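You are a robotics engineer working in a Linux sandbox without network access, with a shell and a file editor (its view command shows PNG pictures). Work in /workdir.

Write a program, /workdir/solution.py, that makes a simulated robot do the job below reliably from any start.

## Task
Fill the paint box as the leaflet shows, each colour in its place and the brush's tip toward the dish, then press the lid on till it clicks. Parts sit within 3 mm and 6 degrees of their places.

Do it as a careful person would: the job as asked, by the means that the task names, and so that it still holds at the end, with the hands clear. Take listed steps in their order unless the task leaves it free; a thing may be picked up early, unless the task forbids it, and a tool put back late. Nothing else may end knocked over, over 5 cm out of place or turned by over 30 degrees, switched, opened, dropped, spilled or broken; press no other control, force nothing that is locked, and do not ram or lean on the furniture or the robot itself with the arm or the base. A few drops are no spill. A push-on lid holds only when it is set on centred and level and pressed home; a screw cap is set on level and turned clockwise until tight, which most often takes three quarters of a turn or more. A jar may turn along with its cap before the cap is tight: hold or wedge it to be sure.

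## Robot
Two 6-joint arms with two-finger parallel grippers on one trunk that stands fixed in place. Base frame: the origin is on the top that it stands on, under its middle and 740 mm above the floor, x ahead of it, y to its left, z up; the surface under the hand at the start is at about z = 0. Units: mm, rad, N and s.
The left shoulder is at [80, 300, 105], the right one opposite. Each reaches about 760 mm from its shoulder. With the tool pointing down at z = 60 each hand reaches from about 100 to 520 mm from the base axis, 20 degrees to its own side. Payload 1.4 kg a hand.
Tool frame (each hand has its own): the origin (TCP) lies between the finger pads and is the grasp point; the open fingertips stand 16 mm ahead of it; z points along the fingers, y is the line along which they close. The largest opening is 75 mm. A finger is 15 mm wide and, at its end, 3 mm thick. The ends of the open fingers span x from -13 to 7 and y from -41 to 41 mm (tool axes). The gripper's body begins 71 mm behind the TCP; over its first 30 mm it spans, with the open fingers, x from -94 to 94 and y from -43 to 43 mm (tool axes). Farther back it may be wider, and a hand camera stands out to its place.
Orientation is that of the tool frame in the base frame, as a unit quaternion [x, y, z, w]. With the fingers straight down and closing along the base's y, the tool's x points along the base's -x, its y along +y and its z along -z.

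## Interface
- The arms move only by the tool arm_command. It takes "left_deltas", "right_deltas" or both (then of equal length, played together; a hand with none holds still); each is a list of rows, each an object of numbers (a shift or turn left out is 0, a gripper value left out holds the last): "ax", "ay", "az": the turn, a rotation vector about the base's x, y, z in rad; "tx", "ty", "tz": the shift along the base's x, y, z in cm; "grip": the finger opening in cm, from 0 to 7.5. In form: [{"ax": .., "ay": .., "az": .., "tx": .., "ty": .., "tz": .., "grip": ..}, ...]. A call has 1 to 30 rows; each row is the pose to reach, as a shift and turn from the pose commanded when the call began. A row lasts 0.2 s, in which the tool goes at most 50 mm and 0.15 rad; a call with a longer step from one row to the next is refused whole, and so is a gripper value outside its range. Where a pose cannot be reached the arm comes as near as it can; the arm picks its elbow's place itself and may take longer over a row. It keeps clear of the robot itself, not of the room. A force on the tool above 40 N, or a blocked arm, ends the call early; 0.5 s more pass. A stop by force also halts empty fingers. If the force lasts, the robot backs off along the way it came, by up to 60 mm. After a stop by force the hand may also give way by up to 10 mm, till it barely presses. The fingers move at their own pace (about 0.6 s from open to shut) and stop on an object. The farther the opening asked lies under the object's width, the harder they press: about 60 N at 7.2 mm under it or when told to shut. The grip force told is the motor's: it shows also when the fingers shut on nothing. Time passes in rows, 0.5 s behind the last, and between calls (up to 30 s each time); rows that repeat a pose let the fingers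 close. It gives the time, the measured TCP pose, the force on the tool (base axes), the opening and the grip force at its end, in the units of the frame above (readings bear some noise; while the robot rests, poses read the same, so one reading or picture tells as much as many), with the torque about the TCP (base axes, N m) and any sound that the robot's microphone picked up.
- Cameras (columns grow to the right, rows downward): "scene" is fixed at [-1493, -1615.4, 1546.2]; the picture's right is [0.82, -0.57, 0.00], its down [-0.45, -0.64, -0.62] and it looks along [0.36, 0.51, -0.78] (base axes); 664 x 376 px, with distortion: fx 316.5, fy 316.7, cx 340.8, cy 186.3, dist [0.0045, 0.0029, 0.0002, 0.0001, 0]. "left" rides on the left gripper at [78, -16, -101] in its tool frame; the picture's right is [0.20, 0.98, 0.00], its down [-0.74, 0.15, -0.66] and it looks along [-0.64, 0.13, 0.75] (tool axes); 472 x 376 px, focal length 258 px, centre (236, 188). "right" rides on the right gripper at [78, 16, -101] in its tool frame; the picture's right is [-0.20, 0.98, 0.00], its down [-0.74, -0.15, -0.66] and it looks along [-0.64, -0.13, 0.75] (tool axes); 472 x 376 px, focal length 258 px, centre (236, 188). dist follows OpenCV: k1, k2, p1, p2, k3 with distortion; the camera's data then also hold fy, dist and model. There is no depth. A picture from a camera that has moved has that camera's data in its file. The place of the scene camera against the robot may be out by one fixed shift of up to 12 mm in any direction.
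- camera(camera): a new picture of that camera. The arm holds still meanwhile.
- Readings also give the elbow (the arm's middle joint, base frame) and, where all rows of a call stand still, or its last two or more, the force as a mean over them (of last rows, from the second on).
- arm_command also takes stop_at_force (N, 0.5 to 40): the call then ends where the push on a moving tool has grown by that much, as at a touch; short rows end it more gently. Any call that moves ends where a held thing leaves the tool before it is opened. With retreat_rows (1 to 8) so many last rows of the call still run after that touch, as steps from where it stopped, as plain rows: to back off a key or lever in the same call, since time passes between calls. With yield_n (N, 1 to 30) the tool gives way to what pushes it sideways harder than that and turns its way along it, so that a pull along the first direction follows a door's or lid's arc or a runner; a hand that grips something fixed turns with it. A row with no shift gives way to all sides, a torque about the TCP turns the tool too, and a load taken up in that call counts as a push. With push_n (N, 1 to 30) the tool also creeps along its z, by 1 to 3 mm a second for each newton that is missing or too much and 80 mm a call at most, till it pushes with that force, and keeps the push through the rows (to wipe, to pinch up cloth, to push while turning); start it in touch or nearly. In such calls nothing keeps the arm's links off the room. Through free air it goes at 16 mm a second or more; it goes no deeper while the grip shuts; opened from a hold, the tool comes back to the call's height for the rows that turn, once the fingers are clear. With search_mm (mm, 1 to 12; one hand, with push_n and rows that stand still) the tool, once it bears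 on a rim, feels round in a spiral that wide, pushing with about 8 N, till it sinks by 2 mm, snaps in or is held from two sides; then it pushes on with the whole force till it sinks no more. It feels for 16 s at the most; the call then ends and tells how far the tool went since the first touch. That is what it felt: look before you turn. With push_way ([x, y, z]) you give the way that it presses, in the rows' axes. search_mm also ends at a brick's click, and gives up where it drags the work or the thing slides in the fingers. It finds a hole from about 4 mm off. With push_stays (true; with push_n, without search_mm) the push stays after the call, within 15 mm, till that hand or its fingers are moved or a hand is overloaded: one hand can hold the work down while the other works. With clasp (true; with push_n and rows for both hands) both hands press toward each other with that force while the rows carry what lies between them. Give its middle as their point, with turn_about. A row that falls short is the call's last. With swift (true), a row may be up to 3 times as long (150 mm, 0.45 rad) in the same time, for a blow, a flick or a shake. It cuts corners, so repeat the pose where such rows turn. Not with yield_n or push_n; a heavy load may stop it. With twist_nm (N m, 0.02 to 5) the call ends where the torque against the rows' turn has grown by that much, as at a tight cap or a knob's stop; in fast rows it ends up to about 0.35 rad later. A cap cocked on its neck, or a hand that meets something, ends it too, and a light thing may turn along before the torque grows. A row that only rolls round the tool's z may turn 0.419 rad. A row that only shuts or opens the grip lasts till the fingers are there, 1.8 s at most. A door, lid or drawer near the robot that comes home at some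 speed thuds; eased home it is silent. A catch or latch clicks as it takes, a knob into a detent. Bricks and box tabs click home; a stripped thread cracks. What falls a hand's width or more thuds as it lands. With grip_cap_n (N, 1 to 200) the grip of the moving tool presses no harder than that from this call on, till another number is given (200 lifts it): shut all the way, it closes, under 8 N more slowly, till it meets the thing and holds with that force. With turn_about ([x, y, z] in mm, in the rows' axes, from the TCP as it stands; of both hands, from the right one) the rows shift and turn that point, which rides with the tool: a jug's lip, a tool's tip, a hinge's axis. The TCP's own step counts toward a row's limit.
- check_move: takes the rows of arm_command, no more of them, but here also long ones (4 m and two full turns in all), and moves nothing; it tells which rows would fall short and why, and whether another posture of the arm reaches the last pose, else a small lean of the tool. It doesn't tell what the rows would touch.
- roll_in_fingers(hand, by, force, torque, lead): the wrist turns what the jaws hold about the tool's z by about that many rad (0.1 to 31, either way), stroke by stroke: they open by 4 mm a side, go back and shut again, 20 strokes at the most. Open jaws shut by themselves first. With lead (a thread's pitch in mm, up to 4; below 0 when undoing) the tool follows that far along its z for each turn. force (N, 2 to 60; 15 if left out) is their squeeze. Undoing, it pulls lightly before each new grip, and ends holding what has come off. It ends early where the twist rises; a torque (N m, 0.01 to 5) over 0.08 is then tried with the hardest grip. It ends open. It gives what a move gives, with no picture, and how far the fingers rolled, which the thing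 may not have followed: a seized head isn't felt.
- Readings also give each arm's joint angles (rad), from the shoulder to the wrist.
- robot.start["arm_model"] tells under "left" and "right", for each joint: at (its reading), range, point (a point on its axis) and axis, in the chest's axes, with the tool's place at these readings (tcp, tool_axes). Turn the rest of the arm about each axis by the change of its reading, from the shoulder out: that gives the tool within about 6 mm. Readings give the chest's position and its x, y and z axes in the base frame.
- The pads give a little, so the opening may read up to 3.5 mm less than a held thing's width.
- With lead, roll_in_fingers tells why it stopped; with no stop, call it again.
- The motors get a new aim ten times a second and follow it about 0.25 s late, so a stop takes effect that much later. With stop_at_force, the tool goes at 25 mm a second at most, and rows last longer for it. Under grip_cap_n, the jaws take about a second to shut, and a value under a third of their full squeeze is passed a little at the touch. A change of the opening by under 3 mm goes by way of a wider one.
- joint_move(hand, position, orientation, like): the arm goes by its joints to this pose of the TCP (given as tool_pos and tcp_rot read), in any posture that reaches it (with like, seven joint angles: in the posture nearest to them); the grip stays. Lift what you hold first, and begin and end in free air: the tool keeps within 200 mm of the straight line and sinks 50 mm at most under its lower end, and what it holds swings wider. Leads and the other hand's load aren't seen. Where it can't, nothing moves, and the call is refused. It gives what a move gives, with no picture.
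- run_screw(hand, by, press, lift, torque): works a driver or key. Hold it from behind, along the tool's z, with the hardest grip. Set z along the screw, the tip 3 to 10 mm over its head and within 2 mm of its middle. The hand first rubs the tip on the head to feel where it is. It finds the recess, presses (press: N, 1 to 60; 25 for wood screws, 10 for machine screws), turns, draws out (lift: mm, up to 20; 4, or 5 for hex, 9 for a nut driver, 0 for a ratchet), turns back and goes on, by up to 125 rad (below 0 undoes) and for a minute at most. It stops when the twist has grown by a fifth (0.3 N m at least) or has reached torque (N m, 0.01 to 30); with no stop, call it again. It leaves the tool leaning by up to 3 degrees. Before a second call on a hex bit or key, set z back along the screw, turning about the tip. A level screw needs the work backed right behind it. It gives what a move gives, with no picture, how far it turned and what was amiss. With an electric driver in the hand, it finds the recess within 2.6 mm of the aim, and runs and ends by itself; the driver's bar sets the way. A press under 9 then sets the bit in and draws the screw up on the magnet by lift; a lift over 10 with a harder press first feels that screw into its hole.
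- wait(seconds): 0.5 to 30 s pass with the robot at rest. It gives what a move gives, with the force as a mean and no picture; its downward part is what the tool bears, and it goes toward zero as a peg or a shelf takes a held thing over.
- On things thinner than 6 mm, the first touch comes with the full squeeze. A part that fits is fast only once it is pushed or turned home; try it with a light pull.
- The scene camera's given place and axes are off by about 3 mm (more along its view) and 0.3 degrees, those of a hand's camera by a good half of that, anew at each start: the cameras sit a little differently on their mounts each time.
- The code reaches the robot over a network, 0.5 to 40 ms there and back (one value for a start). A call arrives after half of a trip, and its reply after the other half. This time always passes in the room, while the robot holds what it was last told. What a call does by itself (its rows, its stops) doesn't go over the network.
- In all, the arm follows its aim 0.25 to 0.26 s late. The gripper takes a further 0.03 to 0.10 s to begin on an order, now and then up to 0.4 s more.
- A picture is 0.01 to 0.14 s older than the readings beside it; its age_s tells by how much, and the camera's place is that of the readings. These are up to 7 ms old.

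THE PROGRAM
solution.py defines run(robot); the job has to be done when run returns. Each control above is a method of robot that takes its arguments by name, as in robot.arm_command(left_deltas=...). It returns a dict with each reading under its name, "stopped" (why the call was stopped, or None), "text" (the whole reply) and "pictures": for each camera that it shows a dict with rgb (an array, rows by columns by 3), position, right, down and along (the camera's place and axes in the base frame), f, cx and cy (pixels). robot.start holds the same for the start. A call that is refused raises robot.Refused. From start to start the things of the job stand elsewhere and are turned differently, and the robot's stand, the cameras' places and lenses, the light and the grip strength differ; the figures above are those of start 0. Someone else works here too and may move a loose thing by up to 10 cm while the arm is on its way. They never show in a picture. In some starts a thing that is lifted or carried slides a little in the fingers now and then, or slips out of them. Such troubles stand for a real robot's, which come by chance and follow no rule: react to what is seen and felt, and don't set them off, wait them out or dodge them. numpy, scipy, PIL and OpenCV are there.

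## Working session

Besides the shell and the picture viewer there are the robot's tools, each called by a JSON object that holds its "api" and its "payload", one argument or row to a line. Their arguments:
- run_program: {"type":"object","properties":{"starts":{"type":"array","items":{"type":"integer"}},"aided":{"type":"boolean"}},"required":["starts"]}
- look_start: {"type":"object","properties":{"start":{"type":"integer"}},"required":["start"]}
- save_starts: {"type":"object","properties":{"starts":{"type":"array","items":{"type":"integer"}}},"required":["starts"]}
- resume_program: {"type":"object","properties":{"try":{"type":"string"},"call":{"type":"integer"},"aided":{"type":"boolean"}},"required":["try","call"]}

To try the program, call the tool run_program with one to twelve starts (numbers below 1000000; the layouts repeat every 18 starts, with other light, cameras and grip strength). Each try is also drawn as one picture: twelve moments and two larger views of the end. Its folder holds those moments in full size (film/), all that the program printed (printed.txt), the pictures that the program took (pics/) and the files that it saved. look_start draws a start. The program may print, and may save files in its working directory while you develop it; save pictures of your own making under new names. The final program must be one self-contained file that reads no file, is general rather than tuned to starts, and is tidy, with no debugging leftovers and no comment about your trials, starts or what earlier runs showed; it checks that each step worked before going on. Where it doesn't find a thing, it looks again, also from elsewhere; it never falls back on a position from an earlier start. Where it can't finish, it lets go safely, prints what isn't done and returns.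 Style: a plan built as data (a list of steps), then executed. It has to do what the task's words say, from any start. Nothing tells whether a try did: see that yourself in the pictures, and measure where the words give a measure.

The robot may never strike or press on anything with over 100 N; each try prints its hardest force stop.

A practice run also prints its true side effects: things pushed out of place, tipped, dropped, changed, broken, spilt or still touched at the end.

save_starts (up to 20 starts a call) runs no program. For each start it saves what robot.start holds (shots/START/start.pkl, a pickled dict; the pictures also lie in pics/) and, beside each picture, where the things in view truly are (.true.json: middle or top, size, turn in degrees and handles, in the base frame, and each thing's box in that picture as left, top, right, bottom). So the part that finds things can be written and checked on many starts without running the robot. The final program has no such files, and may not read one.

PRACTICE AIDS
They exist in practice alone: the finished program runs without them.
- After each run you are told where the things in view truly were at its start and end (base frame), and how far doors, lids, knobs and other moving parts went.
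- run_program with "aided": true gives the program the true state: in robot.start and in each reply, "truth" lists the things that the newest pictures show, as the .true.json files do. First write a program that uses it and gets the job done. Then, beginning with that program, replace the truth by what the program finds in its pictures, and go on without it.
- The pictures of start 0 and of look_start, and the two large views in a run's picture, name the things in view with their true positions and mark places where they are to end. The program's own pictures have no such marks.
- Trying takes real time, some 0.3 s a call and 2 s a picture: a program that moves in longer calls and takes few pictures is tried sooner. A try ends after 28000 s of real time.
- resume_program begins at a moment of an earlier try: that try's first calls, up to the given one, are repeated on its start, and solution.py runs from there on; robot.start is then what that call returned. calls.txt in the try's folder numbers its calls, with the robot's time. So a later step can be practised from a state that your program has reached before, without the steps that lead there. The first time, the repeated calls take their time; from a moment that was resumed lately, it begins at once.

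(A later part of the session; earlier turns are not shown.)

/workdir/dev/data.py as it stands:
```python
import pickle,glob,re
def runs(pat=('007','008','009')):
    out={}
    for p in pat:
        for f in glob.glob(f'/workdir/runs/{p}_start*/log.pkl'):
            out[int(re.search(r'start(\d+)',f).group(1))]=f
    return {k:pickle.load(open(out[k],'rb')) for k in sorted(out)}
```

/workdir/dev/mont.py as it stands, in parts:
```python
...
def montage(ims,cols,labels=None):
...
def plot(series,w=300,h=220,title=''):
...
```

```bash
cd /workdir && cat dev/v0.py dev/geo.py
```

```text
exec(open('/workdir/src/a_geometry.py').read())
from base1 import Chain,J
MOUNT=pose([77.5,-16.1,-100.8],rot([-0.5996,-0.4881,1.3036]))
def mount(side):
    s=1 if side=='left' else -1
    return np.diag([1,s,1,1])@MOUNT@np.diag([s,1,1,1])
def rect_edges(x0,x1,y0,y1,z,bright,seen,trim=1.5,tag=0):
    """bright: +1 outside brighter. seen: +1 when outward normal faces camera, -1 when away, 0 always"""
    out=[]
    for a,b,n in(((x0,y0),(x1,y0),-Y),((x0,y1),(x1,y1),Y),((x0,y0),(x0,y1),-X),((x1,y0),(x1,y1),X)):
        a=np.r_[a,z];b=np.r_[b,z];t=unit(b-a)
        out.append((a+t*trim,b-t*trim,n*bright,n*seen,tag))
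    return out
class Shape:
    def __init__(s,edges,step=2.,counts=None,chan='lum'):
        s.counts=counts or [int(min(norm(b-a)/step,12+norm(b-a)/8))+2 for a,b,*_ in edges];s.chan=chan
        s.p=np.vstack([np.linspace(e[0],e[1],n) for e,n in zip(edges,s.counts)])
        rep=lambda v:np.repeat(np.array(v),s.counts,0)
        s.t=rep([unit(e[1]-e[0]) for e in edges]);s.b=rep([e[2] for e in edges]);s.n=rep([e[3] for e in edges]);s.tag=rep([e[4] for e in edges]);s.edge=rep(range(len(edges)))
FING=[[(7,0,15),(7,1.5,15),(-7,0,15),(-7,1.5,15),(7,0,-15),(7,7,-15),(-27,0,-15)],
      [(7,0,-15),(7,7,-15),(-27,0,-15),(8,24,-54),(8,24,-72),(8,0,-72),(-60,0,-72),(-45,0,-38),(-45,15,-60)]]
class View:
    def __init__(s,pic,side,gap,M=None):
        s.rgb=pic['rgb'].astype(np.float32);s.f=pic['f'];s.c=np.array([pic['cx'],pic['cy']])-.5
        s.ch=dict(lum=s.rgb.mean(2),white=s.rgb.min(2),blue=s.rgb[...,2].copy())
        s.given=pose(pic['position'],Rotation.from_matrix(np.c_[pic['right'],pic['down'],pic['along']]).as_matrix())
        M=mount(side) if M is None else M;sg=1 if side=='left' else -1
        m=np.zeros(s.rgb.shape[:2],np.uint8)
        hulls=[(np.array(h)+[0,gap/2,0])*[1,k,1] for h in FING for k in(1,-1)]
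        hulls.append((np.array([(6,-38,-62),(6,22,-62),(6,-38,-80),(6,22,-80),(-50,-38,-62)])+[0,gap/2,0])*[1,sg,1])
        hulls.append(np.array([(x,y,z) for x in(-8,-60) for y in(-48,48) for z in(-69,-110)]))
        for h in hulls: cv2.fillConvexPoly(m,cv2.convexHull(s.pix(carry(inverse(M),h)).round().astype(np.int32)),1)
        s.hand=cv2.dilate(m,np.ones((9,9),np.uint8))>0
    def pix(s,P): return P[...,:2]/np.maximum(P[...,2:],1)*s.f+s.c
    def sample(s,img,uv): 
        uv=uv.astype(np.float32);return cv2.remap(img,uv[...,0],uv[...,1],cv2.INTER_CUBIC,borderMode=cv2.BORDER_REPLICATE)
    def outline(s,sh,T,hidden,margin=3):
        P=carry(T,sh.p);uv=s.pix(P);eye=unit(inverse(T)[:3,3]-sh.p)
        t=unit(s.pix(carry(T,sh.p+sh.t*.5))-uv);n=t[:,::-1]*[1,-1]
        n*=np.sign(((s.pix(carry(T,sh.p+sh.b*.5))-uv)*n).sum(1))[:,None]
        ok=(P[:,2]>20)&(((eye*sh.n).sum(1)>0.05)|~sh.n.any(1))&(uv>margin).all(1)&(uv<np.array(s.rgb.shape[1::-1])-1-margin).all(1)
        k=uv[ok].round().astype(int);ok[ok]=~hidden[k[:,1],k[:,0]]
        return np.flatnonzero(ok),uv[ok],n[ok],t[ok]
    def edges(s,sh,T,hidden,reach):
        i,uv,n,t=s.outline(sh,T,hidden)
        if len(i)==0: return i,uv,n,np.zeros(0),np.zeros(0)
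        d=np.arange(-reach-1,reach+1.01,.5);line=uv[:,None]+d[:,None]*n[:,None]
        v=sum(s.sample(s.ch[sh.chan],line+k*t[:,None]) for k in(-1.2,0,1.2))/3
        g=v[:,2:]-v[:,:-2];d=d[1:-1];rel=g/(v[:,1:-1]+25)
        peak=(g[:,1:-1]>=g[:,:-2])&(g[:,1:-1]>g[:,2:])
        sc=peak*np.sqrt(np.clip(rel[:,1:-1],0,None))*np.exp(-.5*(d[1:-1]/(reach*.8))**2)
        k=sc.argmax(1)+1;r=np.arange(len(i));a,b,c=g[r,k-1],g[r,k],g[r,k+1]
        dd=d[k]+.5*np.clip(.5*(a-c)/np.minimum(a-2*b+c,-1e-6),-1,1)
        w=np.clip((rel[r,k]-.015)/.06,0,1)*(sc.max(1)>0)
        return i,uv+dd[:,None]*n,n,w,dd
    def jac(s,p,T,n):
        P=carry(T,p);g=np.c_[n,-(n*P[:,:2]).sum(1)/P[:,2]]*(s.f/P[:,2:]);g=g@T[:3,:3]
        return np.c_[g,np.cross(p,g)]
    def fit(s,sh,T0,prior,hidden=None,reaches=(5,3,2,1.5),T=None):
        hidden=s.hand if hidden is None else hidden;T=T0 if T is None else T
        for reach in reaches:
            i,uv,n,w,_=s.edges(sh,T,hidden,reach)
            if len(i)<12: return None
            for it in range(3):
                r=((uv-s.pix(carry(T,sh.p[i])))*n).sum(1);A=s.jac(sh.p[i],T,n)
                W=w/(1+(r/(reach*(.8,.45,.3)[it]))**2)**2/.6**2
                H=A.T@(A*W[:,None]);T=nudged(T,np.linalg.solve(H+prior,A.T@(W*r)+prior@offset(T,T0)))
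        r=((uv-s.pix(carry(T,sh.p[i])))*n).sum(1)
        return dict(T=T,H=H,q=np.mean((np.abs(r)<.7)*(w>.15)),i=i,uv=uv,n=n,W=W,r=r,w=w)
    def coarse(s,sh,T,reach=24,turns=(-.06,-.03,0,.03,.06),scales=(.96,1,1.04)):
        L=cv2.GaussianBlur(np.log(s.ch[sh.chan]+25),(0,0),1.3);gy,gx=np.gradient(L);m=np.hypot(gx,gy);k=~s.hand/(m+.04);gx=np.pad(gx*k,reach);gy=np.pad(gy*k,reach)
        best=(-1,T);d=np.arange(-reach,reach+1,2)
        i0=s.outline(sh,T,s.hand)[0]
        if len(i0)<12: return T
        c=sh.p[i0].mean(0);C=carry(T,c)
        for a in turns:
          for sc in scales:
            U=pose(C*(sc-1))@T@pose(c)@flat(0,0,0,a)@pose(-c);i,uv,n,t=s.outline(sh,U,s.hand);uv=uv[::2].round().astype(int)+reach;n=n[::2]
            yy=uv[:,1,None,None]+d[:,None];xx=uv[:,0,None,None]+d
            S=(gx[yy,xx]*n[:,0,None,None]+gy[yy,xx]*n[:,1,None,None]).sum(0)
            if len(i) and S.max()>best[0]:
                y,x=np.unravel_index(S.argmax(),S.shape);v=unit(C);v2=unit(np.r_[C[:2]/C[2]+np.array([d[x],d[y]])/s.f,1])
                best=(S.max(),pose(axes=rot(np.cross(v,v2)))@U)
        return best[1]
def draw(v,fits,k=3,crop=None):
    im=cv2.resize((255*(v.rgb[...,::-1]/255)**.7).astype(np.uint8),None,fx=k,fy=k,interpolation=cv2.INTER_CUBIC)
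    c=cv2.findContours(cv2.resize(v.hand.astype(np.uint8),None,fx=k,fy=k),0,1)[0];cv2.drawContours(im,c,-1,(255,0,0))
    for sh,f in fits:
        if f is None: continue
        for p,r,w in zip(v.pix(carry(f['T'],sh.p[f['i']])),f['r'],f['w']):
            cv2.circle(im,tuple(((p+.5)*k-.5).round().astype(int)),1,(0,255,0) if abs(r)<.7 and w>.15 else (0,0,255),-1)
    return im[::-1,::-1]
def true_pose(e,d,name):
    t=[t for t in e['truth'] if t['name']==name]
    if not t: return None
    t=t[0];return flat(*t['centre'][:2],t['foot_top_z'][0],np.radians(t['yaw']))
def view(e,M=None): return View(e['pic'],e['side'],e['read'][e['side']+'_finger_gap'],M)
def ground(v,cam,z=0.):
    h,w=v.hand.shape;u,vv=np.meshgrid(np.arange(w),np.arange(h))
    d=np.stack([(u-v.c[0])/v.f,(vv-v.c[1])/v.f,np.ones((h,w))],-1)@cam[:3,:3].T
    k=(z-cam[2,3])/np.minimum(d[...,2],-1e-3);return cam[:3,3]+d*k[...,None]
def tint(v,cam):
    g=ground(v,cam);on=(g[...,0]>10)&(g[...,0]<680)&(g[...,1]>-450)&(g[...,1]<760)&~v.hand
    L=np.log(v.rgb+8);lum=L.mean(2);ch=L-lum[...,None]
    pale=on&(lum>np.percentile(lum[on],40));sat=ch[...,0]-ch[...,2]
    pale&=sat<=np.percentile(sat[pale],60)
    m=np.median(ch[pale],0);w=(on&(norm(ch-m)<.09)&(lum>np.median(lum[pale])-.6)).astype(np.float32)
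    A=cv2.resize(np.dstack([v.rgb*w[...,None],w]),None,fx=.125,fy=.125,interpolation=cv2.INTER_AREA)
    A=cv2.GaussianBlur(A,(0,0),2)+.02*cv2.GaussianBlur(A,(0,0),8)+1e-4*A.mean((0,1))
    bg=cv2.resize(A[...,:3]/A[...,3:],w.shape[::-1])
    return v.rgb/bg,on
import sys;sys.path.insert(0,'/workdir/dev')
from cal0 import *
np.set_printoptions(precision=2)
def recess(x0,x1,y0,y1,top,bot,tag=0): return rect_edges(x0,x1,y0,y1,top,1,0,2,tag)+rect_edges(x0,x1,y0,y1,bot,-1,-1,3.5,tag)
def box_e(p):
    return rect_edges(-121,121,-p['w'],p['w'],0,1,1,6)+rect_edges(-121,121,-p['w'],p['w'],p['slab'],1,-1,6)+\
      recess(p['rx0'],p['rx1'],p['ry0'],p['ry1'],p['top'],p['rz'])+recess(p['dx0'],p['dx1'],p['dy0'],p['dy1'],p['top'],p['dz'])+recess(p['bx0'],p['bx1'],p['by0'],p['by1'],p['top'],p['bz'])+\
      rect_edges(-p['ex'],p['ex'],-p['ey'],p['ey'],p['top'],-1,1,5)
def rail_e(p):
    return sum([recess((k-4.5)*p['pitch']-p['a'],(k-4.5)*p['pitch']+p['a'],-p['b'],p['b'],8,p['z']) for k in range(10)],[])+rect_edges(-p['l'],p['l'],-p['w'],p['w'],8,-1,1)+rect_edges(-p['l'],p['l'],-p['w'],p['w'],p['z0'],1,1)
def lid_e(p):
    return rect_edges(-121,121,-p['w'],p['w'],0,1,1,6)+rect_edges(-121,121,-p['w'],p['w'],p['h'],1,-1,6)+rect_edges(p['x0'],p['x1'],p['y0'],p['y1'],p['top'],-1,0)
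MOD={'paint box':(box_e,dict(w=28,slab=8.5,top=10.5,rx0=-115.5,rx1=79.5,ry0=-6,ry1=22,rz=7.5,dx0=84,dx1=115.5,dy0=-20.5,dy1=21.5,dz=7.5,bx0=-107,bx1=46.5,by0=-20.5,by1=-10,bz=8,ex=119,ey=26),['box'],[]),
'pan rail':(rail_e,dict(pitch=19,a=8.5,b=10,z=4,l=96.5,w=13,z0=0),['pan rail','box','mid'],['pitch']),
'paint box lid':(lid_e,dict(w=28,h=20,top=21,x0=-45,x1=45,y0=-15,y1=15),['paint box lid','pan rail','mid','over'],[])}
def refine(name,D,CAL,rounds=4):
    fn,p,tags,fixed=MOD[name];p=dict(p);V=[]
    sh=Shape(fn(p));prior=np.diag([1e-2]*3+[300]*3)
    for s,d in D.items():
        for e in d['log']:
            T=true_pose(e,d,name)
            if e['tag'] in tags and T is not None:
                c=Chain(d['start'],e['side']);v=view(e);cam=campose(c,e['side'],np.array(e['read'][e['side']+'_joint angles'])[J],CAL[s,e['side']],v.given)
                T=inverse(cam)@T
                if len(v.outline(sh,T,v.hand)[0])>.3*len(sh.p) and norm(T[:3,3])<380: V.append([v,T,None])
    keys=[k for k in p if k not in fixed]
    for it in range(rounds):
        sh=Shape(fn(p),counts=sh.counts);dP=[Shape(fn({**p,k:p[k]+.01}),counts=sh.counts).p for k in keys]
        H=np.eye(len(keys))*.5;g=np.zeros(len(keys));Q=[];F=[]
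        for x in V:
            v,T,U=x;f=v.fit(sh,T,prior,T=v.coarse(sh,T,14) if U is None else U,reaches=(4,3,3,2,2,1.5,1.5));F.append(f)
            if f is None: continue
            Q.append(f['q']);x[2]=f['T'] if f['q']>.7 else None
        for x,f in zip(V,F):
            if f is None or f['q']<np.percentile(Q,45): continue
            v=x[0];i=f['i'];u0=v.pix(carry(f['T'],sh.p[i]))
            B=np.array([((v.pix(carry(f['T'],q[i]))-u0)*f['n']).sum(1)/.01 for q in dP]).T;A=v.jac(sh.p[i],f['T'],f['n']);W=f['W'][:,None]
            B=B-A@np.linalg.solve(f['H']+prior*.01,A.T@(W*B));H+=B.T@(W*B);g+=B.T@(f['W']*f['r'])
        for k,dv in zip(keys,np.linalg.solve(H,g)): p[k]+=dv*1.2
        print(name,len(Q),np.percentile(Q,[10,50,90]))
    print({k:round(float(v),2) for k,v in p.items()});return p,V,F,sh
if __name__=='__main__':
    D=runs();CAL=pickle.load(open('/workdir/dev/cal0.pkl','rb'));out={}
    for n in MOD: out[n]=refine(n,D,CAL,6)[0]
    pickle.dump(out,open('/workdir/dev/geo.pkl','wb'))
```

```bash
cd /workdir && cat dev/cal0.py dev/cal2.py dev/cal3.py; python3 - <<'E'
import pickle
s=pickle.load(open('shots/0/start.pkl','rb'))
print(s.keys());print(s['text']);import pprint;pprint.pprint(s['arm_model'],width=200,compact=True)
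E
```

```text
import sys;sys.path.insert(0,'/workdir/dev')
from data import *;from mont import *;from v0 import *
from scipy.optimize import least_squares
np.set_printoptions(precision=1,suppress=True,linewidth=170)
REF=dict(yellow=(215,205,55),orange=(225,120,50),red=(175,45,50),pink=(210,130,185),purple=(110,70,165),blue=(50,75,165),teal=(50,135,150),green=(65,135,70),brown=(105,65,50),black=(40,42,52),tray=(200,175,125),rail=(135,140,165),table=(170,170,170),shade=(110,110,110))
def feat(t):
    L=np.log(t+.08);m=L.mean(-1,keepdims=True);return L-m*.7
def blobs(v):
    t,on=tint(v,v.given);F=feat(t);R=feat(np.array(list(REF.values()))/180)
    lab=((R**2).sum(1)-2*F@R.T).argmin(2);g=ground(v,v.given,11)
    ar=norm(np.cross(np.gradient(g,axis=0),np.gradient(g,axis=1)));out=[]
    for k,n in enumerate(list(REF)[:10]):
        N,cc,st,ce=cv2.connectedComponentsWithStats(((lab==k)&on).astype(np.uint8))
        A=np.bincount(cc.ravel(),ar.ravel())
        for i in range(1,N):
            x,y,w,h,_=st[i]
            if 130<A[i]<420 and min(x,y)>2 and x+w<470 and y+h<374 and not v.hand[y-1:y+h+1,x-1:x+w+1].any(): out.append((n,ce[i]))
    return out
def lever(c,q):
    T,Jc=c.fk(q,True);return -Jc[2]/300
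def campose(c,side,q,x,given):
    q2=q+x[:6]*1e-3;q2[1:5]+=x[6:10]*1e-3*lever(c,q)[1:5]
    return nudged(c.fk(q2)@inverse(c.fk(q))@given,np.r_[x[10:13],0,0,0])
def calib(d,side):
    c=Chain(d['start'],side);O=[]
    for e in d['log']:
        if e['side']!=side or e['tag']=='leaf': continue
        P=[];B=[];v=view(e)
        for n,u in blobs(v):
            T=true_pose(e,d,n+' paint pan')
            if T is not None and norm(v.pix(carry(inverse(v.given),T[:3,3]+[0,0,10.5]))-u)<45: P.append(T[:3,3]+[0,0,10.5]);B.append(u)
        if P: O.append((np.array(e['read'][side+'_joint angles'])[J],v.given,np.array(P),np.array(B)))
    def res(x):
        R=[]
        for q,g,P,B in O:
            R.append((v.pix(carry(inverse(campose(c,side,q,x,g)),P))-B).ravel())
        return np.r_[np.concatenate(R),x[:10]/40,x[10:]/2]
    r=least_squares(res,np.zeros(13),loss='soft_l1',max_nfev=25,x_scale=10)
    return r.x,np.median(np.abs(r.fun[:-13]))*1.48,len(r.fun)
if __name__=='__main__':
    D=runs();out={}
    for s,d in D.items():
        for side in('left','right'):
            x,e,n=calib(d,side);out[s,side]=x
            if s<6: print(s,side[0],x,round(e,2),n)
    for side in('left','right'):
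        A=np.array([v for k,v in out.items() if k[1]==side]);print(A.mean(0),A.std(0))
    pickle.dump(out,open('/workdir/dev/cal0.pkl','wb'))
import sys;sys.path.insert(0,'/workdir/dev')
from cal1 import *
def pan_e(p): return rect_edges(-p['a'],p['a'],-p['b'],p['b'],p['z'],1,0,1.2)+rect_edges(-p['A'],p['A'],-p['B'],p['B'],11,-1,0,1.5)
PAN=Shape(pan_e(dict(a=6.9,b=8.4,z=10.8,A=8.1,B=9.6)),step=1.5,chan='white')
def measure(d,side,camf,reach):
    c=Chain(d['start'],side);O=[]
    for k,e in enumerate(d['log']):
        if e['side']!=side or e['tag']=='leaf': continue
        v=view(e);q=np.array(e['read'][side+'_joint angles'])[J];q=c.ik(v.given@inverse(mount(side)),q)[0]
        hist=[m['q'] for m in d['mov'][:e['nmov']] if m['side']==side];lash=np.zeros(6)
        for a,b in zip([c.at]+hist,hist): lash=np.clip(lash+(b-a)/.004,-1,1)
        o=dict(q=q,lash=lash,given=v.given,k=k,fits=[],tag=e['tag']);cam=camf(c,o);B=blobs(v)
        for t in e['truth']:
            n=t['name'];W=true_pose(e,d,n);T=inverse(cam)@W
            if n in SH:
                sh=SH[n]
                if len(v.outline(sh,T,v.hand)[0])<.2*len(sh.p) or norm(T[:3,3])>450: continue
                f=v.fit(sh,T,np.diag([3e-3]*3+[200]*3),T=v.coarse(sh,T,reach),reaches=(4,3,3,2,2,1.5,1.5))
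            elif n.endswith('pan'):
                C=carry(T,[0,0,11]);u=v.pix(C);b=[b for m,b in B if n.startswith(m) and norm(b-u)<reach*1.5]
                if not b or C[2]<30: continue
                U=pose(axes=rot(np.cross(unit(C),unit(np.r_[(b[0]-v.c)/v.f,1]))))@T
                f=v.fit(PAN,U,np.diag([1e-2,1e-2,1,3000,3000,100]),reaches=(2,1.5,1.5))
            else: continue
            if f and f['q']>.8: o['fits'].append((n,W,f['T'],f['H']))
        if o['fits']: O.append(o)
    return c,O
if __name__=='__main__':
    D=runs();CAL=pickle.load(open('/workdir/dev/cal0.pkl','rb'));M={}
    for s in (1,4,5,7,9,11,13,14,16,17):
        M[s]=measure(D[s],'left',lambda c,o:campose(c,'left',o['q'],CAL[s,'left'],o['given']),18)
    pickle.dump(M,open('/workdir/dev/meas.pkl','wb'))
import sys;sys.path.insert(0,'/workdir/dev')
from cal2 import *
BL=dict(off=(6,40),tool=(3,5),toolr=(3,60),grav=(4,30),lash=(6,8),base=(3,10),scale=(6,20),harm=(12,15),gtool=(4,20))
def cam_model(c,o,P,side='left'):
    g=lambda k:P.get(k,np.zeros(BL[k][0]))
    q=o['q'];mid=np.array([0,0,1.6,1,1.57,0]);q2=q+1e-3*(g('off')+g('lash')*o['lash']+g('scale')*(q-mid)+g('harm')[:6]*np.sin(q)+g('harm')[6:]*np.cos(q))
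    if 'lev' not in o: o['lev']=lever(c,q)[1:5];o['g']=c.fk(q)[2,:3]
    q2[1:5]+=g('grav')*1e-3*o['lev'];b=g('base');t=g('gtool')*1e-3;gz=o['g']
    return pose([0,0,b[0]*.3],rot([b[1]*1e-3,b[2]*1e-3,0]))@c.fk(q2)@pose([0,0,-100])@pose(g('tool'),rot(g('toolr')*1e-3+[t[0]*gz[1],t[1]*gz[0]+t[2]*(gz[2]+1),t[3]*gz[1]]))@pose([0,0,100])@mount(side)
def solve(c,O,blocks):
    keys=sorted({(n,tuple(W[:2,3])) for o in O for n,W,_,_ in o['fits']});nx=sum(BL[b][0] for b in blocks)
    sig=np.r_[np.concatenate([[BL[b][1]]*BL[b][0] for b in blocks]),[.5,.5,.008]*len(keys)];x=np.zeros(len(sig))
    def un(x):
        P={};i=0
        for b in blocks: P[b]=x[i:i+BL[b][0]];i+=BL[b][0]
        return P
    for it in range(7):
        H=np.diag(sig**-2.);g=-H@x;R=[];E=[]
        for o in O:
            cam=cam_model(c,o,un(x))
            if it in(0,2): o['J']=np.array([offset(cam,cam_model(c,o,un(x+e*.1)))/.1 for e in np.eye(len(x))[:nx]]).T
            h=np.zeros((len(x)+6,)*2);gg=np.zeros(len(x)+6)
            for n,W,Tm,Hm in o['fits']:
                k=nx+3*keys.index((n,tuple(W[:2,3])));T=inverse(cam)@W@flat(x[k],x[k+1],0,x[k+2]);r=offset(T,Tm)
                A=np.zeros((6,len(x)+6));A[:,-6:]=-adjoint(inverse(T));A[:,:nx]=A[:,-6:]@o['J'];A[[0,1,5],[k,k+1,k+2]]=1
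                Hm=Hm@np.linalg.inv(np.eye(6)+np.diag([.15]*3+[.002 if 'paint pan' not in n else .1]*3)**2@Hm)
                r2=r-A[:,-6:]@o.get('e',np.zeros(6));chi=r2@Hm@r2;Hm=Hm/(1+chi/(30 if it>1 else 3000))
                h+=A.T@Hm@A;gg+=A.T@Hm@r
                P1,P2=T[:3,3],Tm[:3,3];R.append(norm(unit(P1)-unit(P2))*258)
            h[-6:,-6:]+=np.diag([1]*3+[1/.004**2]*3);K=np.linalg.inv(h[-6:,-6:]);o['K']=(K,h[-6:,:-6],gg[-6:])
            H+=h[:-6,:-6]-h[:-6,-6:]@K@h[-6:,:-6];g+=gg[:-6]-h[:-6,-6:]@K@gg[-6:]
        dx=np.linalg.solve(H,g);x=x+dx
        for o in O: K,a,b=o['K'];o['e']=K@(b-a@dx)
    E=np.array([o['e'] for o in O])
    for o in O: o['res']=o.pop('e')
    return un(x),np.median(R),np.sqrt((E**2).mean(0))*[1,1,1,1e3,1e3,1e3]
if __name__=='__main__':
    M=pickle.load(open('/workdir/dev/meas.pkl','rb'));np.set_printoptions(precision=1)
    for bl in sys.argv[1:]:
        out=[solve(*M[s],bl.split(',')) for s in list(M)[:7]]
        print(bl,np.array([o[1] for o in out]),np.median([o[2] for o in out],0))
    for b in out[0][0]: A=np.array([o[0][b] for o in out]);print(b,A.mean(0),A.std(0))
dict_keys(['stopped', 'text', 'clock', 'left_tool_pos', 'left_tcp_rot', 'left_wrist_force', 'left_wrist_torque', 'left_finger_gap', 'left_finger_force', 'left_joint angles', 'left_elbow', 'right_tool_pos', 'right_tcp_rot', 'right_wrist_force', 'right_wrist_torque', 'right_finger_gap', 'right_finger_force', 'right_joint angles', 'right_elbow', 'chest position', 'chest axes', 'pictures', 'arm_model'])
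clock: 0.0
left_tool_pos: [398.4, 293.3, 113.2]
left_tcp_rot: [-0.002, 1.0, -0.007, -0.004]
left_wrist_force: [-0.4, 0.4, 0.3]
left_wrist_torque: [0.02, -0.03, 0.01]
left_finger_gap: 75.2
left_finger_force: 0.1
left_joint angles: [0.012, 0.438, 0.0, 1.337, 1.372, 1.557, 0.014]
left_elbow: [193.0, 293.8, 344.7]
right_tool_pos: [398.6, -293.5, 121.8]
right_tcp_rot: [0.004, 1.0, 0.006, -0.007]
right_wrist_force: [0.0, 0.6, 0.1]
right_wrist_torque: [0.0, -0.03, 0.02]
right_finger_gap: 75.2
right_finger_force: 0.0
right_joint angles: [0.01, 0.449, 0.0, 1.288, 1.419, 1.559, 0.017]
right_elbow: [193.1, -299.5, 344.9]
chest position: [0.0, 0.1, 105.0]
chest axes: [[1.0, 0.0, 0.0], [0.0, 1.0, 0.0], [0.0, 0.0, 1.0]]
{'left': {'at': [0.01134, 0.43825, 0.0, 1.33692, 1.3727, 1.55753, 0.01449],
          'axis': [[0.0, 0.0, -1.0], [0.0114, 0.9999, 0.0], [0.0, 0.0, 0.0], [0.0114, 0.9999, 0.0], [0.0114, 0.9999, 0.0], [0.9999, -0.0114, -0.0061], [0.0062, 0.0133, 0.9999]],
          'point': [[60.0, 300.0, -40.9], [80.0, 299.7, 0.0], [80.0, 299.7, 0.0], [192.0, 298.5, 239.1], [444.1, 295.6, 248.2], [483.1, 295.2, 173.9], [443.4, 295.2, 138.9]],
          'range': [[-2.58309, 3.01942], [-1.53589, 2.05949], [0.0, 0.0], [0.03491, 3.05433], [-1.53589, 1.53589], [0.03491, 3.10669], [-2.05949, 2.05949]],
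          'slides': [False, False, False, False, False, False, False],
          'tcp': [398.6, 293.3, 8.2],
          'tool_axes': [[-1.0, -0.0031, 0.0063], [-0.0032, 0.9999, -0.0133], [-0.0062, -0.0133, -0.9999]]},
 'right': {'at': [0.01082, 0.44907, 0.0, 1.28875, 1.41825, 1.55788, 0.01833],
           'axis': [[0.0, 0.0, 1.0], [-0.0109, 0.9999, 0.0], [0.0, 0.0, 0.0], [-0.0109, 0.9999, 0.0], [-0.0109, 0.9999, 0.0], [-0.9998, -0.0109, 0.0146], [-0.0147, 0.0128, -0.9998]],
           'point': [[60.0, -300.0, -40.9], [80.0, -299.8, 0.0], [80.0, -299.8, 0.0], [194.6, -298.5, 237.9], [446.2, -295.8, 256.3], [484.6, -295.4, 181.7], [444.6, -295.4, 147.0]],
           'range': [[-2.58309, 3.01942], [-1.53589, 2.05949], [0.0, 0.0], [0.03491, 3.05433], [-1.53589, 1.53589], [0.03491, 3.10669], [-2.05949, 2.05949]],
           'slides': [False, False, False, False, False, False, False],
           'tcp': [398.6, -293.4, 16.7],
           'tool_axes': [[-0.9999, 0.0074, 0.0148], [0.0076, 0.9999, 0.0127], [-0.0147, 0.0128, -0.9998]]}}
```

```bash
cd /workdir && cat > /tmp/m.py <<'E'
import sys;sys.path.insert(0,'/workdir/dev')
from data import runs
from mont import *
D=runs(('007',))
d=D[0]
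print([(i,e['tag'],e['side']) for i,e in enumerate(d['log'])])
idx=[1,2,8,9,10,11,17,18,19,20,22,25]
cv2.imwrite('/tmp/a.png',montage([d['log'][i]['pic']['rgb'][::-1,::-1,::-1] for i in idx],4,[f"{i} {d['log'][i]['tag']}" for i in idx]))
E
python3 /tmp/m.py
```

```text
[(0, 'over', 'right'), (1, 'over', 'right'), (2, 'over', 'right'), (3, 'over', 'right'), (4, 'over', 'left'), (5, 'over', 'left'), (6, 'over', 'left'), (7, 'over', 'left'), (8, 'over', 'left'), (9, 'leaf', 'left'), (10, 'mid', 'left'), (11, 'box', 'left'), (12, 'box', 'left'), (13, 'box', 'left'), (14, 'box', 'left'), (15, 'box', 'left'), (16, 'pan rail', 'left'), (17, 'pan rail', 'left'), (18, 'paint box lid', 'left'), (19, 'paint brush', 'left'), (20, 'grey paint pan', 'left'), (21, 'purple paint pan', 'left'), (22, 'red paint pan', 'left'), (23, 'blue paint pan', 'left'), (24, 'teal paint pan', 'left'), (25, 'brown paint pan', 'right'), (26, 'orange paint pan', 'right'), (27, 'pink paint pan', 'right'), (28, 'green paint pan', 'right')]
```

View /tmp/a.png

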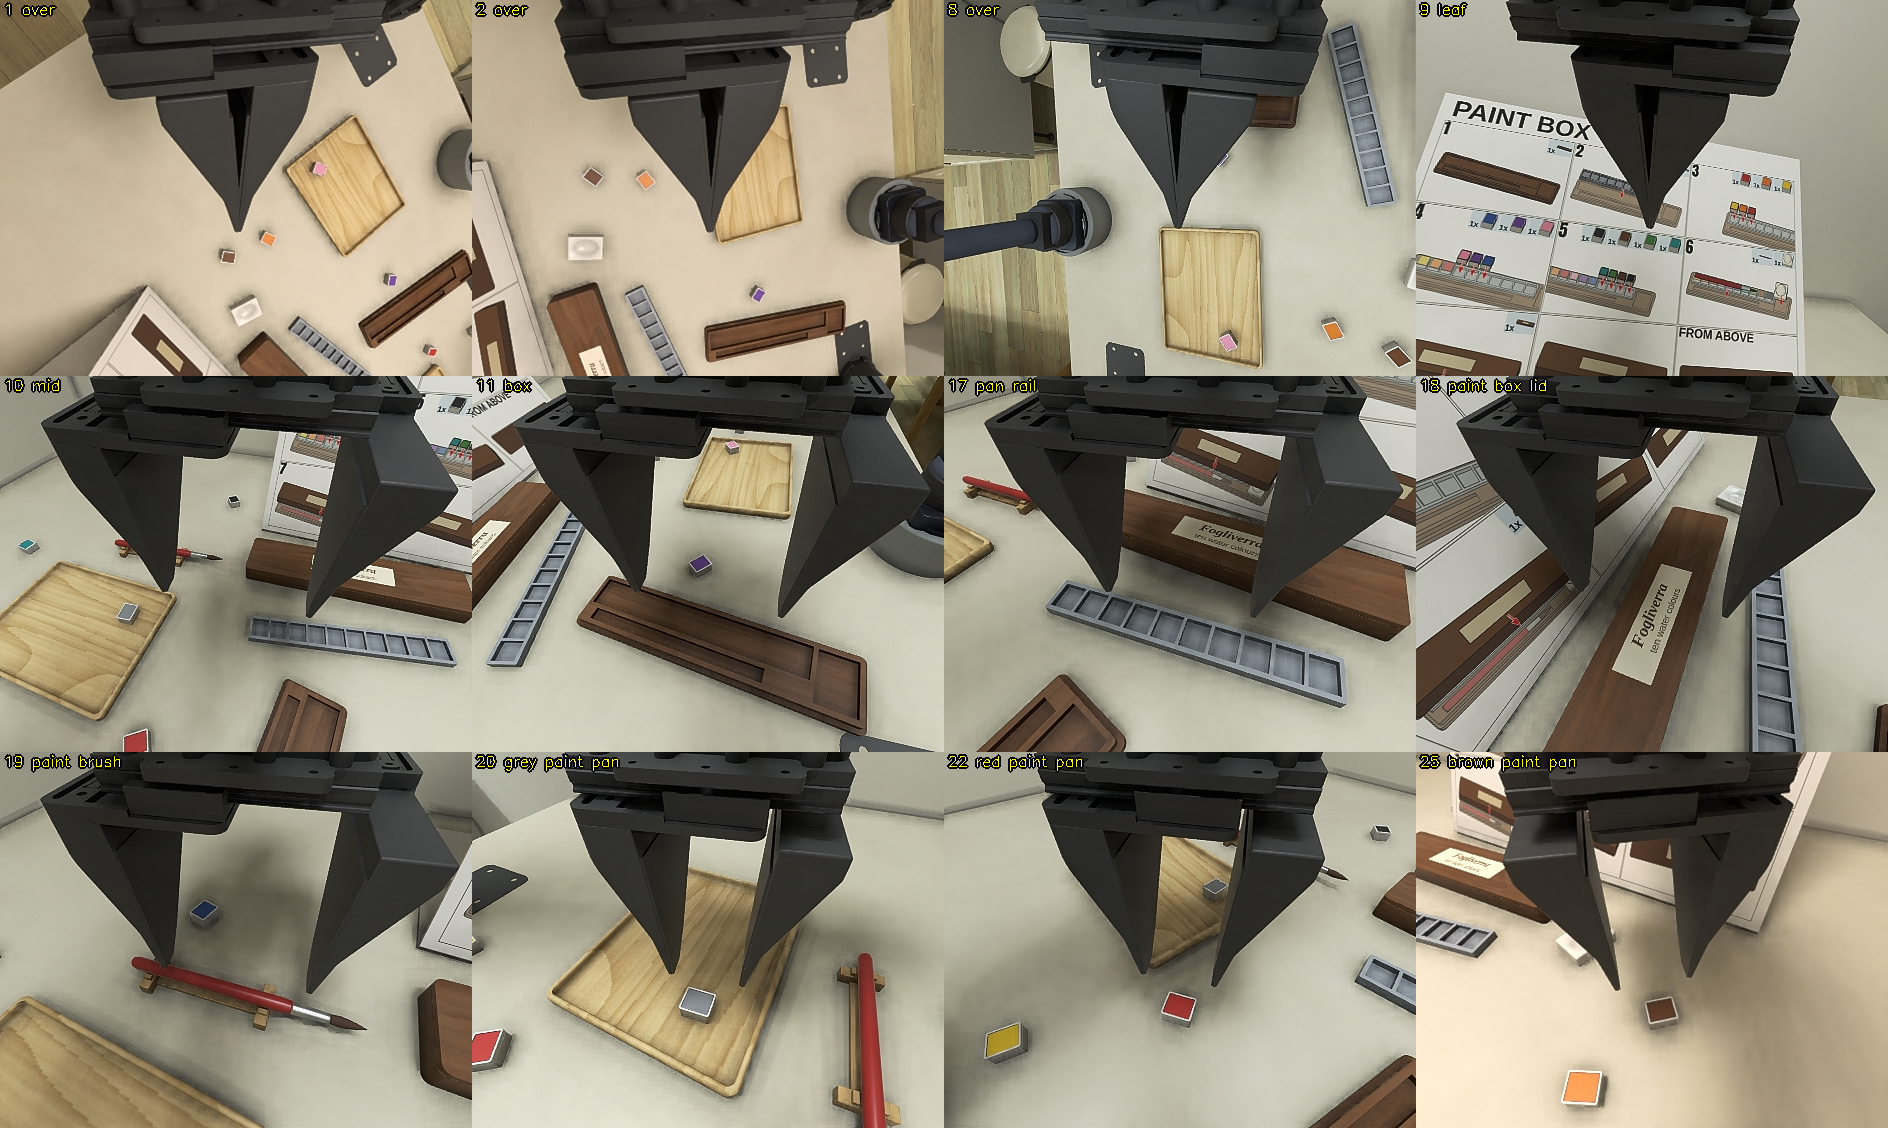

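```bash
cd /workdir && cat > /tmp/m.py <<'E'
import sys;sys.path.insert(0,'/workdir/dev')
from data import *
from mont import *
import json
D=runs()
LAY={}
for s in range(18):
    T={}
    for f in glob.glob(f'/workdir/shots/{s}/pics/*.true.json'):
        j=json.load(open(f));j=j if isinstance(j,list) else j.get('things',j)
        for t in j: T[t['name']+('R' if 'tray' in t['name'] and t['centre'][1]<150 else '')]=t
    if s in D:
        for e in D[s]['log']:
            for t in e['truth']: T.setdefault(t['name']+('R' if 'tray' in t['name'] and t['centre'][1]<150 else ''),t)
    LAY[s]=T
    f=lambda n:(tuple(int(v) for v in T[n]['centre'][:2])+(int(T[n]['yaw']),)) if n in T else None
    print(s,len(T),'leaf',f('paint box leaflet'),'box',f('paint box'),'lid',f('paint box lid'),'brush',f('paint brush'),'rail',f('pan rail'))
print(sorted({n for T in LAY.values() for n in T}))
pickle.dump(LAY,open('/workdir/dev/lay.pkl','wb'))
ims=[]
COL=dict(yellow=(215,205,55),orange=(225,120,50),red=(175,45,50),pink=(210,130,185),purple=(110,70,165),blue=(50,75,165),teal=(50,135,150),green=(65,135,70),brown=(105,65,50),black=(40,42,52),grey=(130,130,130))
for s,T in LAY.items():
    im=np.full((260,400,3),255,np.uint8);P=lambda x,y:(int((720-y)/3),int((740-x)/3))
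    cv2.circle(im,P(0,0),20,(0,0,0));
    for y in(300,-300): cv2.circle(im,P(60,y),12,(0,0,0));cv2.circle(im,P(60,y),153,(200,200,200))
    for n,t in T.items():
        b=cv2.boxPoints((tuple(t['centre'][:2]),tuple(t['size'][:2]),t['yaw']));b=np.array([P(*p) for p in b])
        c=COL.get(n.split()[0])
        if c: cv2.fillPoly(im,[b],c[::-1])
        else: cv2.polylines(im,[b],True,(0,0,200) if n=='paint box' else (200,0,0) if 'rail' in n or 'dish' in n else (90,90,90))
    ims.append(im)
cv2.imwrite('/tmp/a.png',montage(ims,5,list(LAY)))
d=runs(('010',))[13]
qc=np.array([m['qc'] for m in d['mov']]);q=np.array([m['q'] for m in d['mov']])
cv2.imwrite('/tmp/b.png',montage([plot([qc[4:,j]-q[4,j],q[4:,j]-q[4,j]],600,220,str(j)) for j in range(6)],2))
print(d['mov'][8]['read']['text'])
E
python3 /tmp/m.py; tail -15 solution.py
```

```text
0 20 leaf (607, 33, -91) box (194, 157, 171) lid (455, 120, -87) brush (423, 347, -84) rail (373, 118, -79)
1 19 leaf (643, 145, -90) box (262, 144, -83) lid (497, 99, -87) brush (472, 362, -89) rail (372, 140, -89)
2 20 leaf (634, 92, -91) box (234, 186, 6) lid (468, 88, 80) brush (421, 332, -90) rail (500, 357, -89)
3 20 leaf (593, 195, -90) box (241, 189, 85) lid (415, 107, -87) brush (393, 352, -94) rail (334, 154, -91)
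4 20 leaf (593, 92, -89) box (254, 74, -90) lid (396, 44, 85) brush (440, 263, -102) rail (313, 132, -90)
5 20 leaf (650, 256, -91) box (294, 145, -90) lid (466, 135, -83) brush (432, 400, -75) rail (381, 187, -91)
6 16 leaf None box (294, 145, -90) lid (456, 103, -88) brush (487, 368, -105) rail (371, 151, -94)
7 20 leaf (622, 111, -85) box (192, 187, -177) lid (461, 119, -91) brush (422, 407, -89) rail (396, 153, -94)
8 20 leaf (645, 136, -92) box (320, 125, -88) lid (462, 148, 91) brush (404, 380, -88) rail (218, 102, 87)
9 20 leaf (634, 176, -91) box (204, 119, -35) lid (467, 148, -93) brush (416, 373, -104) rail (386, 180, -86)
10 20 leaf (543, 95, -90) box (199, 104, -89) lid (384, 96, -96) brush (306, 304, -95) rail (273, 97, -90)
11 20 leaf (650, 112, -91) box (200, 37, 161) lid (443, 98, -88) brush (447, 316, -83) rail (373, 119, -93)
12 20 leaf (589, 237, -90) box (244, 245, -90) lid (425, 216, -90) brush (435, 451, -83) rail (348, 259, -98)
13 20 leaf (607, 188, -89) box (254, 160, -75) lid (459, 145, -90) brush (427, 382, -98) rail (379, 160, -90)
14 20 leaf (618, 59, -87) box (290, 30, -89) lid (456, 43, -87) brush (443, 306, -87) rail (376, 41, -93)
15 20 leaf (617, 198, -89) box (310, 226, -88) lid (450, 185, -97) brush (473, 410, -82) rail (379, 260, -90)
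16 20 leaf (637, 25, -90) box (307, 52, -87) lid (436, 50, -90) brush (457, 259, -122) rail (379, 60, -90)
17 20 leaf (637, 114, -91) box (294, 145, -90) lid (459, 145, -90) brush (442, 380, -102) rail (363, 136, -91)
['black paint pan', 'blue paint pan', 'brown paint pan', 'brush rest', 'green paint pan', 'grey paint pan', 'mixing dish', 'orange paint pan', 'paint box', 'paint box leaflet', 'paint box lid', 'paint brush', 'paint pan tray', 'paint pan trayR', 'pan rail', 'pink paint pan', 'purple paint pan', 'red paint pan', 'teal paint pan', 'yellow paint pan']
clock: 10.3
left_tool_pos: [249.8, 147.2, 63.6]
left_tcp_rot: [0.593, 0.804, 0.03, -0.019]
left_wrist_force: [-0.1, 1.8, -0.5]
left_wrist_torque: [-0.03, -0.01, -0.04]
left_finger_gap: 24.5
left_finger_force: 0.0
left_joint angles: [0.796, 0.11, 0.0, 1.969, 1.11, 1.623, -0.473]
left_elbow: [91.6, 268.1, 366.2]
right_tool_pos: [397.7, -293.1, 122.9]
right_tcp_rot: [0.002, 1.0, 0.008, -0.008]
right_wrist_force: [-0.1, 0.2, -0.5]
right_wrist_torque: [-0.01, -0.01, 0.0]
right_finger_gap: 74.8
right_finger_force: 0.0
right_joint angles: [0.012, 0.445, 0.0, 1.288, 1.422, 1.555, 0.016]
right_elbow: [195.5, -299.8, 340.6]
left joints allow a turn about the tool's z of: [1.571, -2.618]
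chest position: [0.0, 0.1, 104.9]
chest axes: [[1.0, 0.0, 0.0], [0.0, 1.0, 0.0], [0.0, 0.0, 1.0]]
    L=Arm(robot,'left')
    b=TR['paint box'];c=np.array(b['centre'])
    L.go([c[0],c[1],100],ori(b['yaw']),grip=25)
    L.go([c[0],c[1]-20,60],ori(b['yaw']),grip=25);L.snap('f')
    q0=L.q.copy();sg=np.array([1,1,-1,1,1,1])
    for k in list(range(1,9))+list(range(7,-9,-1))+list(range(-7,1)):
        L.goq(q0+sg*k*np.array([.004,.004,.004,.01,.01,.01]),hold=1);L.snap('ramp')
    rng=np.random.default_rng(0)
    for i in range(10):
        q=q0+rng.uniform(-1,1,6)*.01
        A=np.array([.02,.02,.02,.03,.03,.03])*sg
        L.play([L.c.fk(q+A*a) for a in (1,-1,.8,-.7,.6,-.5,.4,-.3,.2,-.1,0)]);L.snap('dither')
    for i in range(3):
        L.play([L.T]*10);L.snap('hold')
    save(robot)
```

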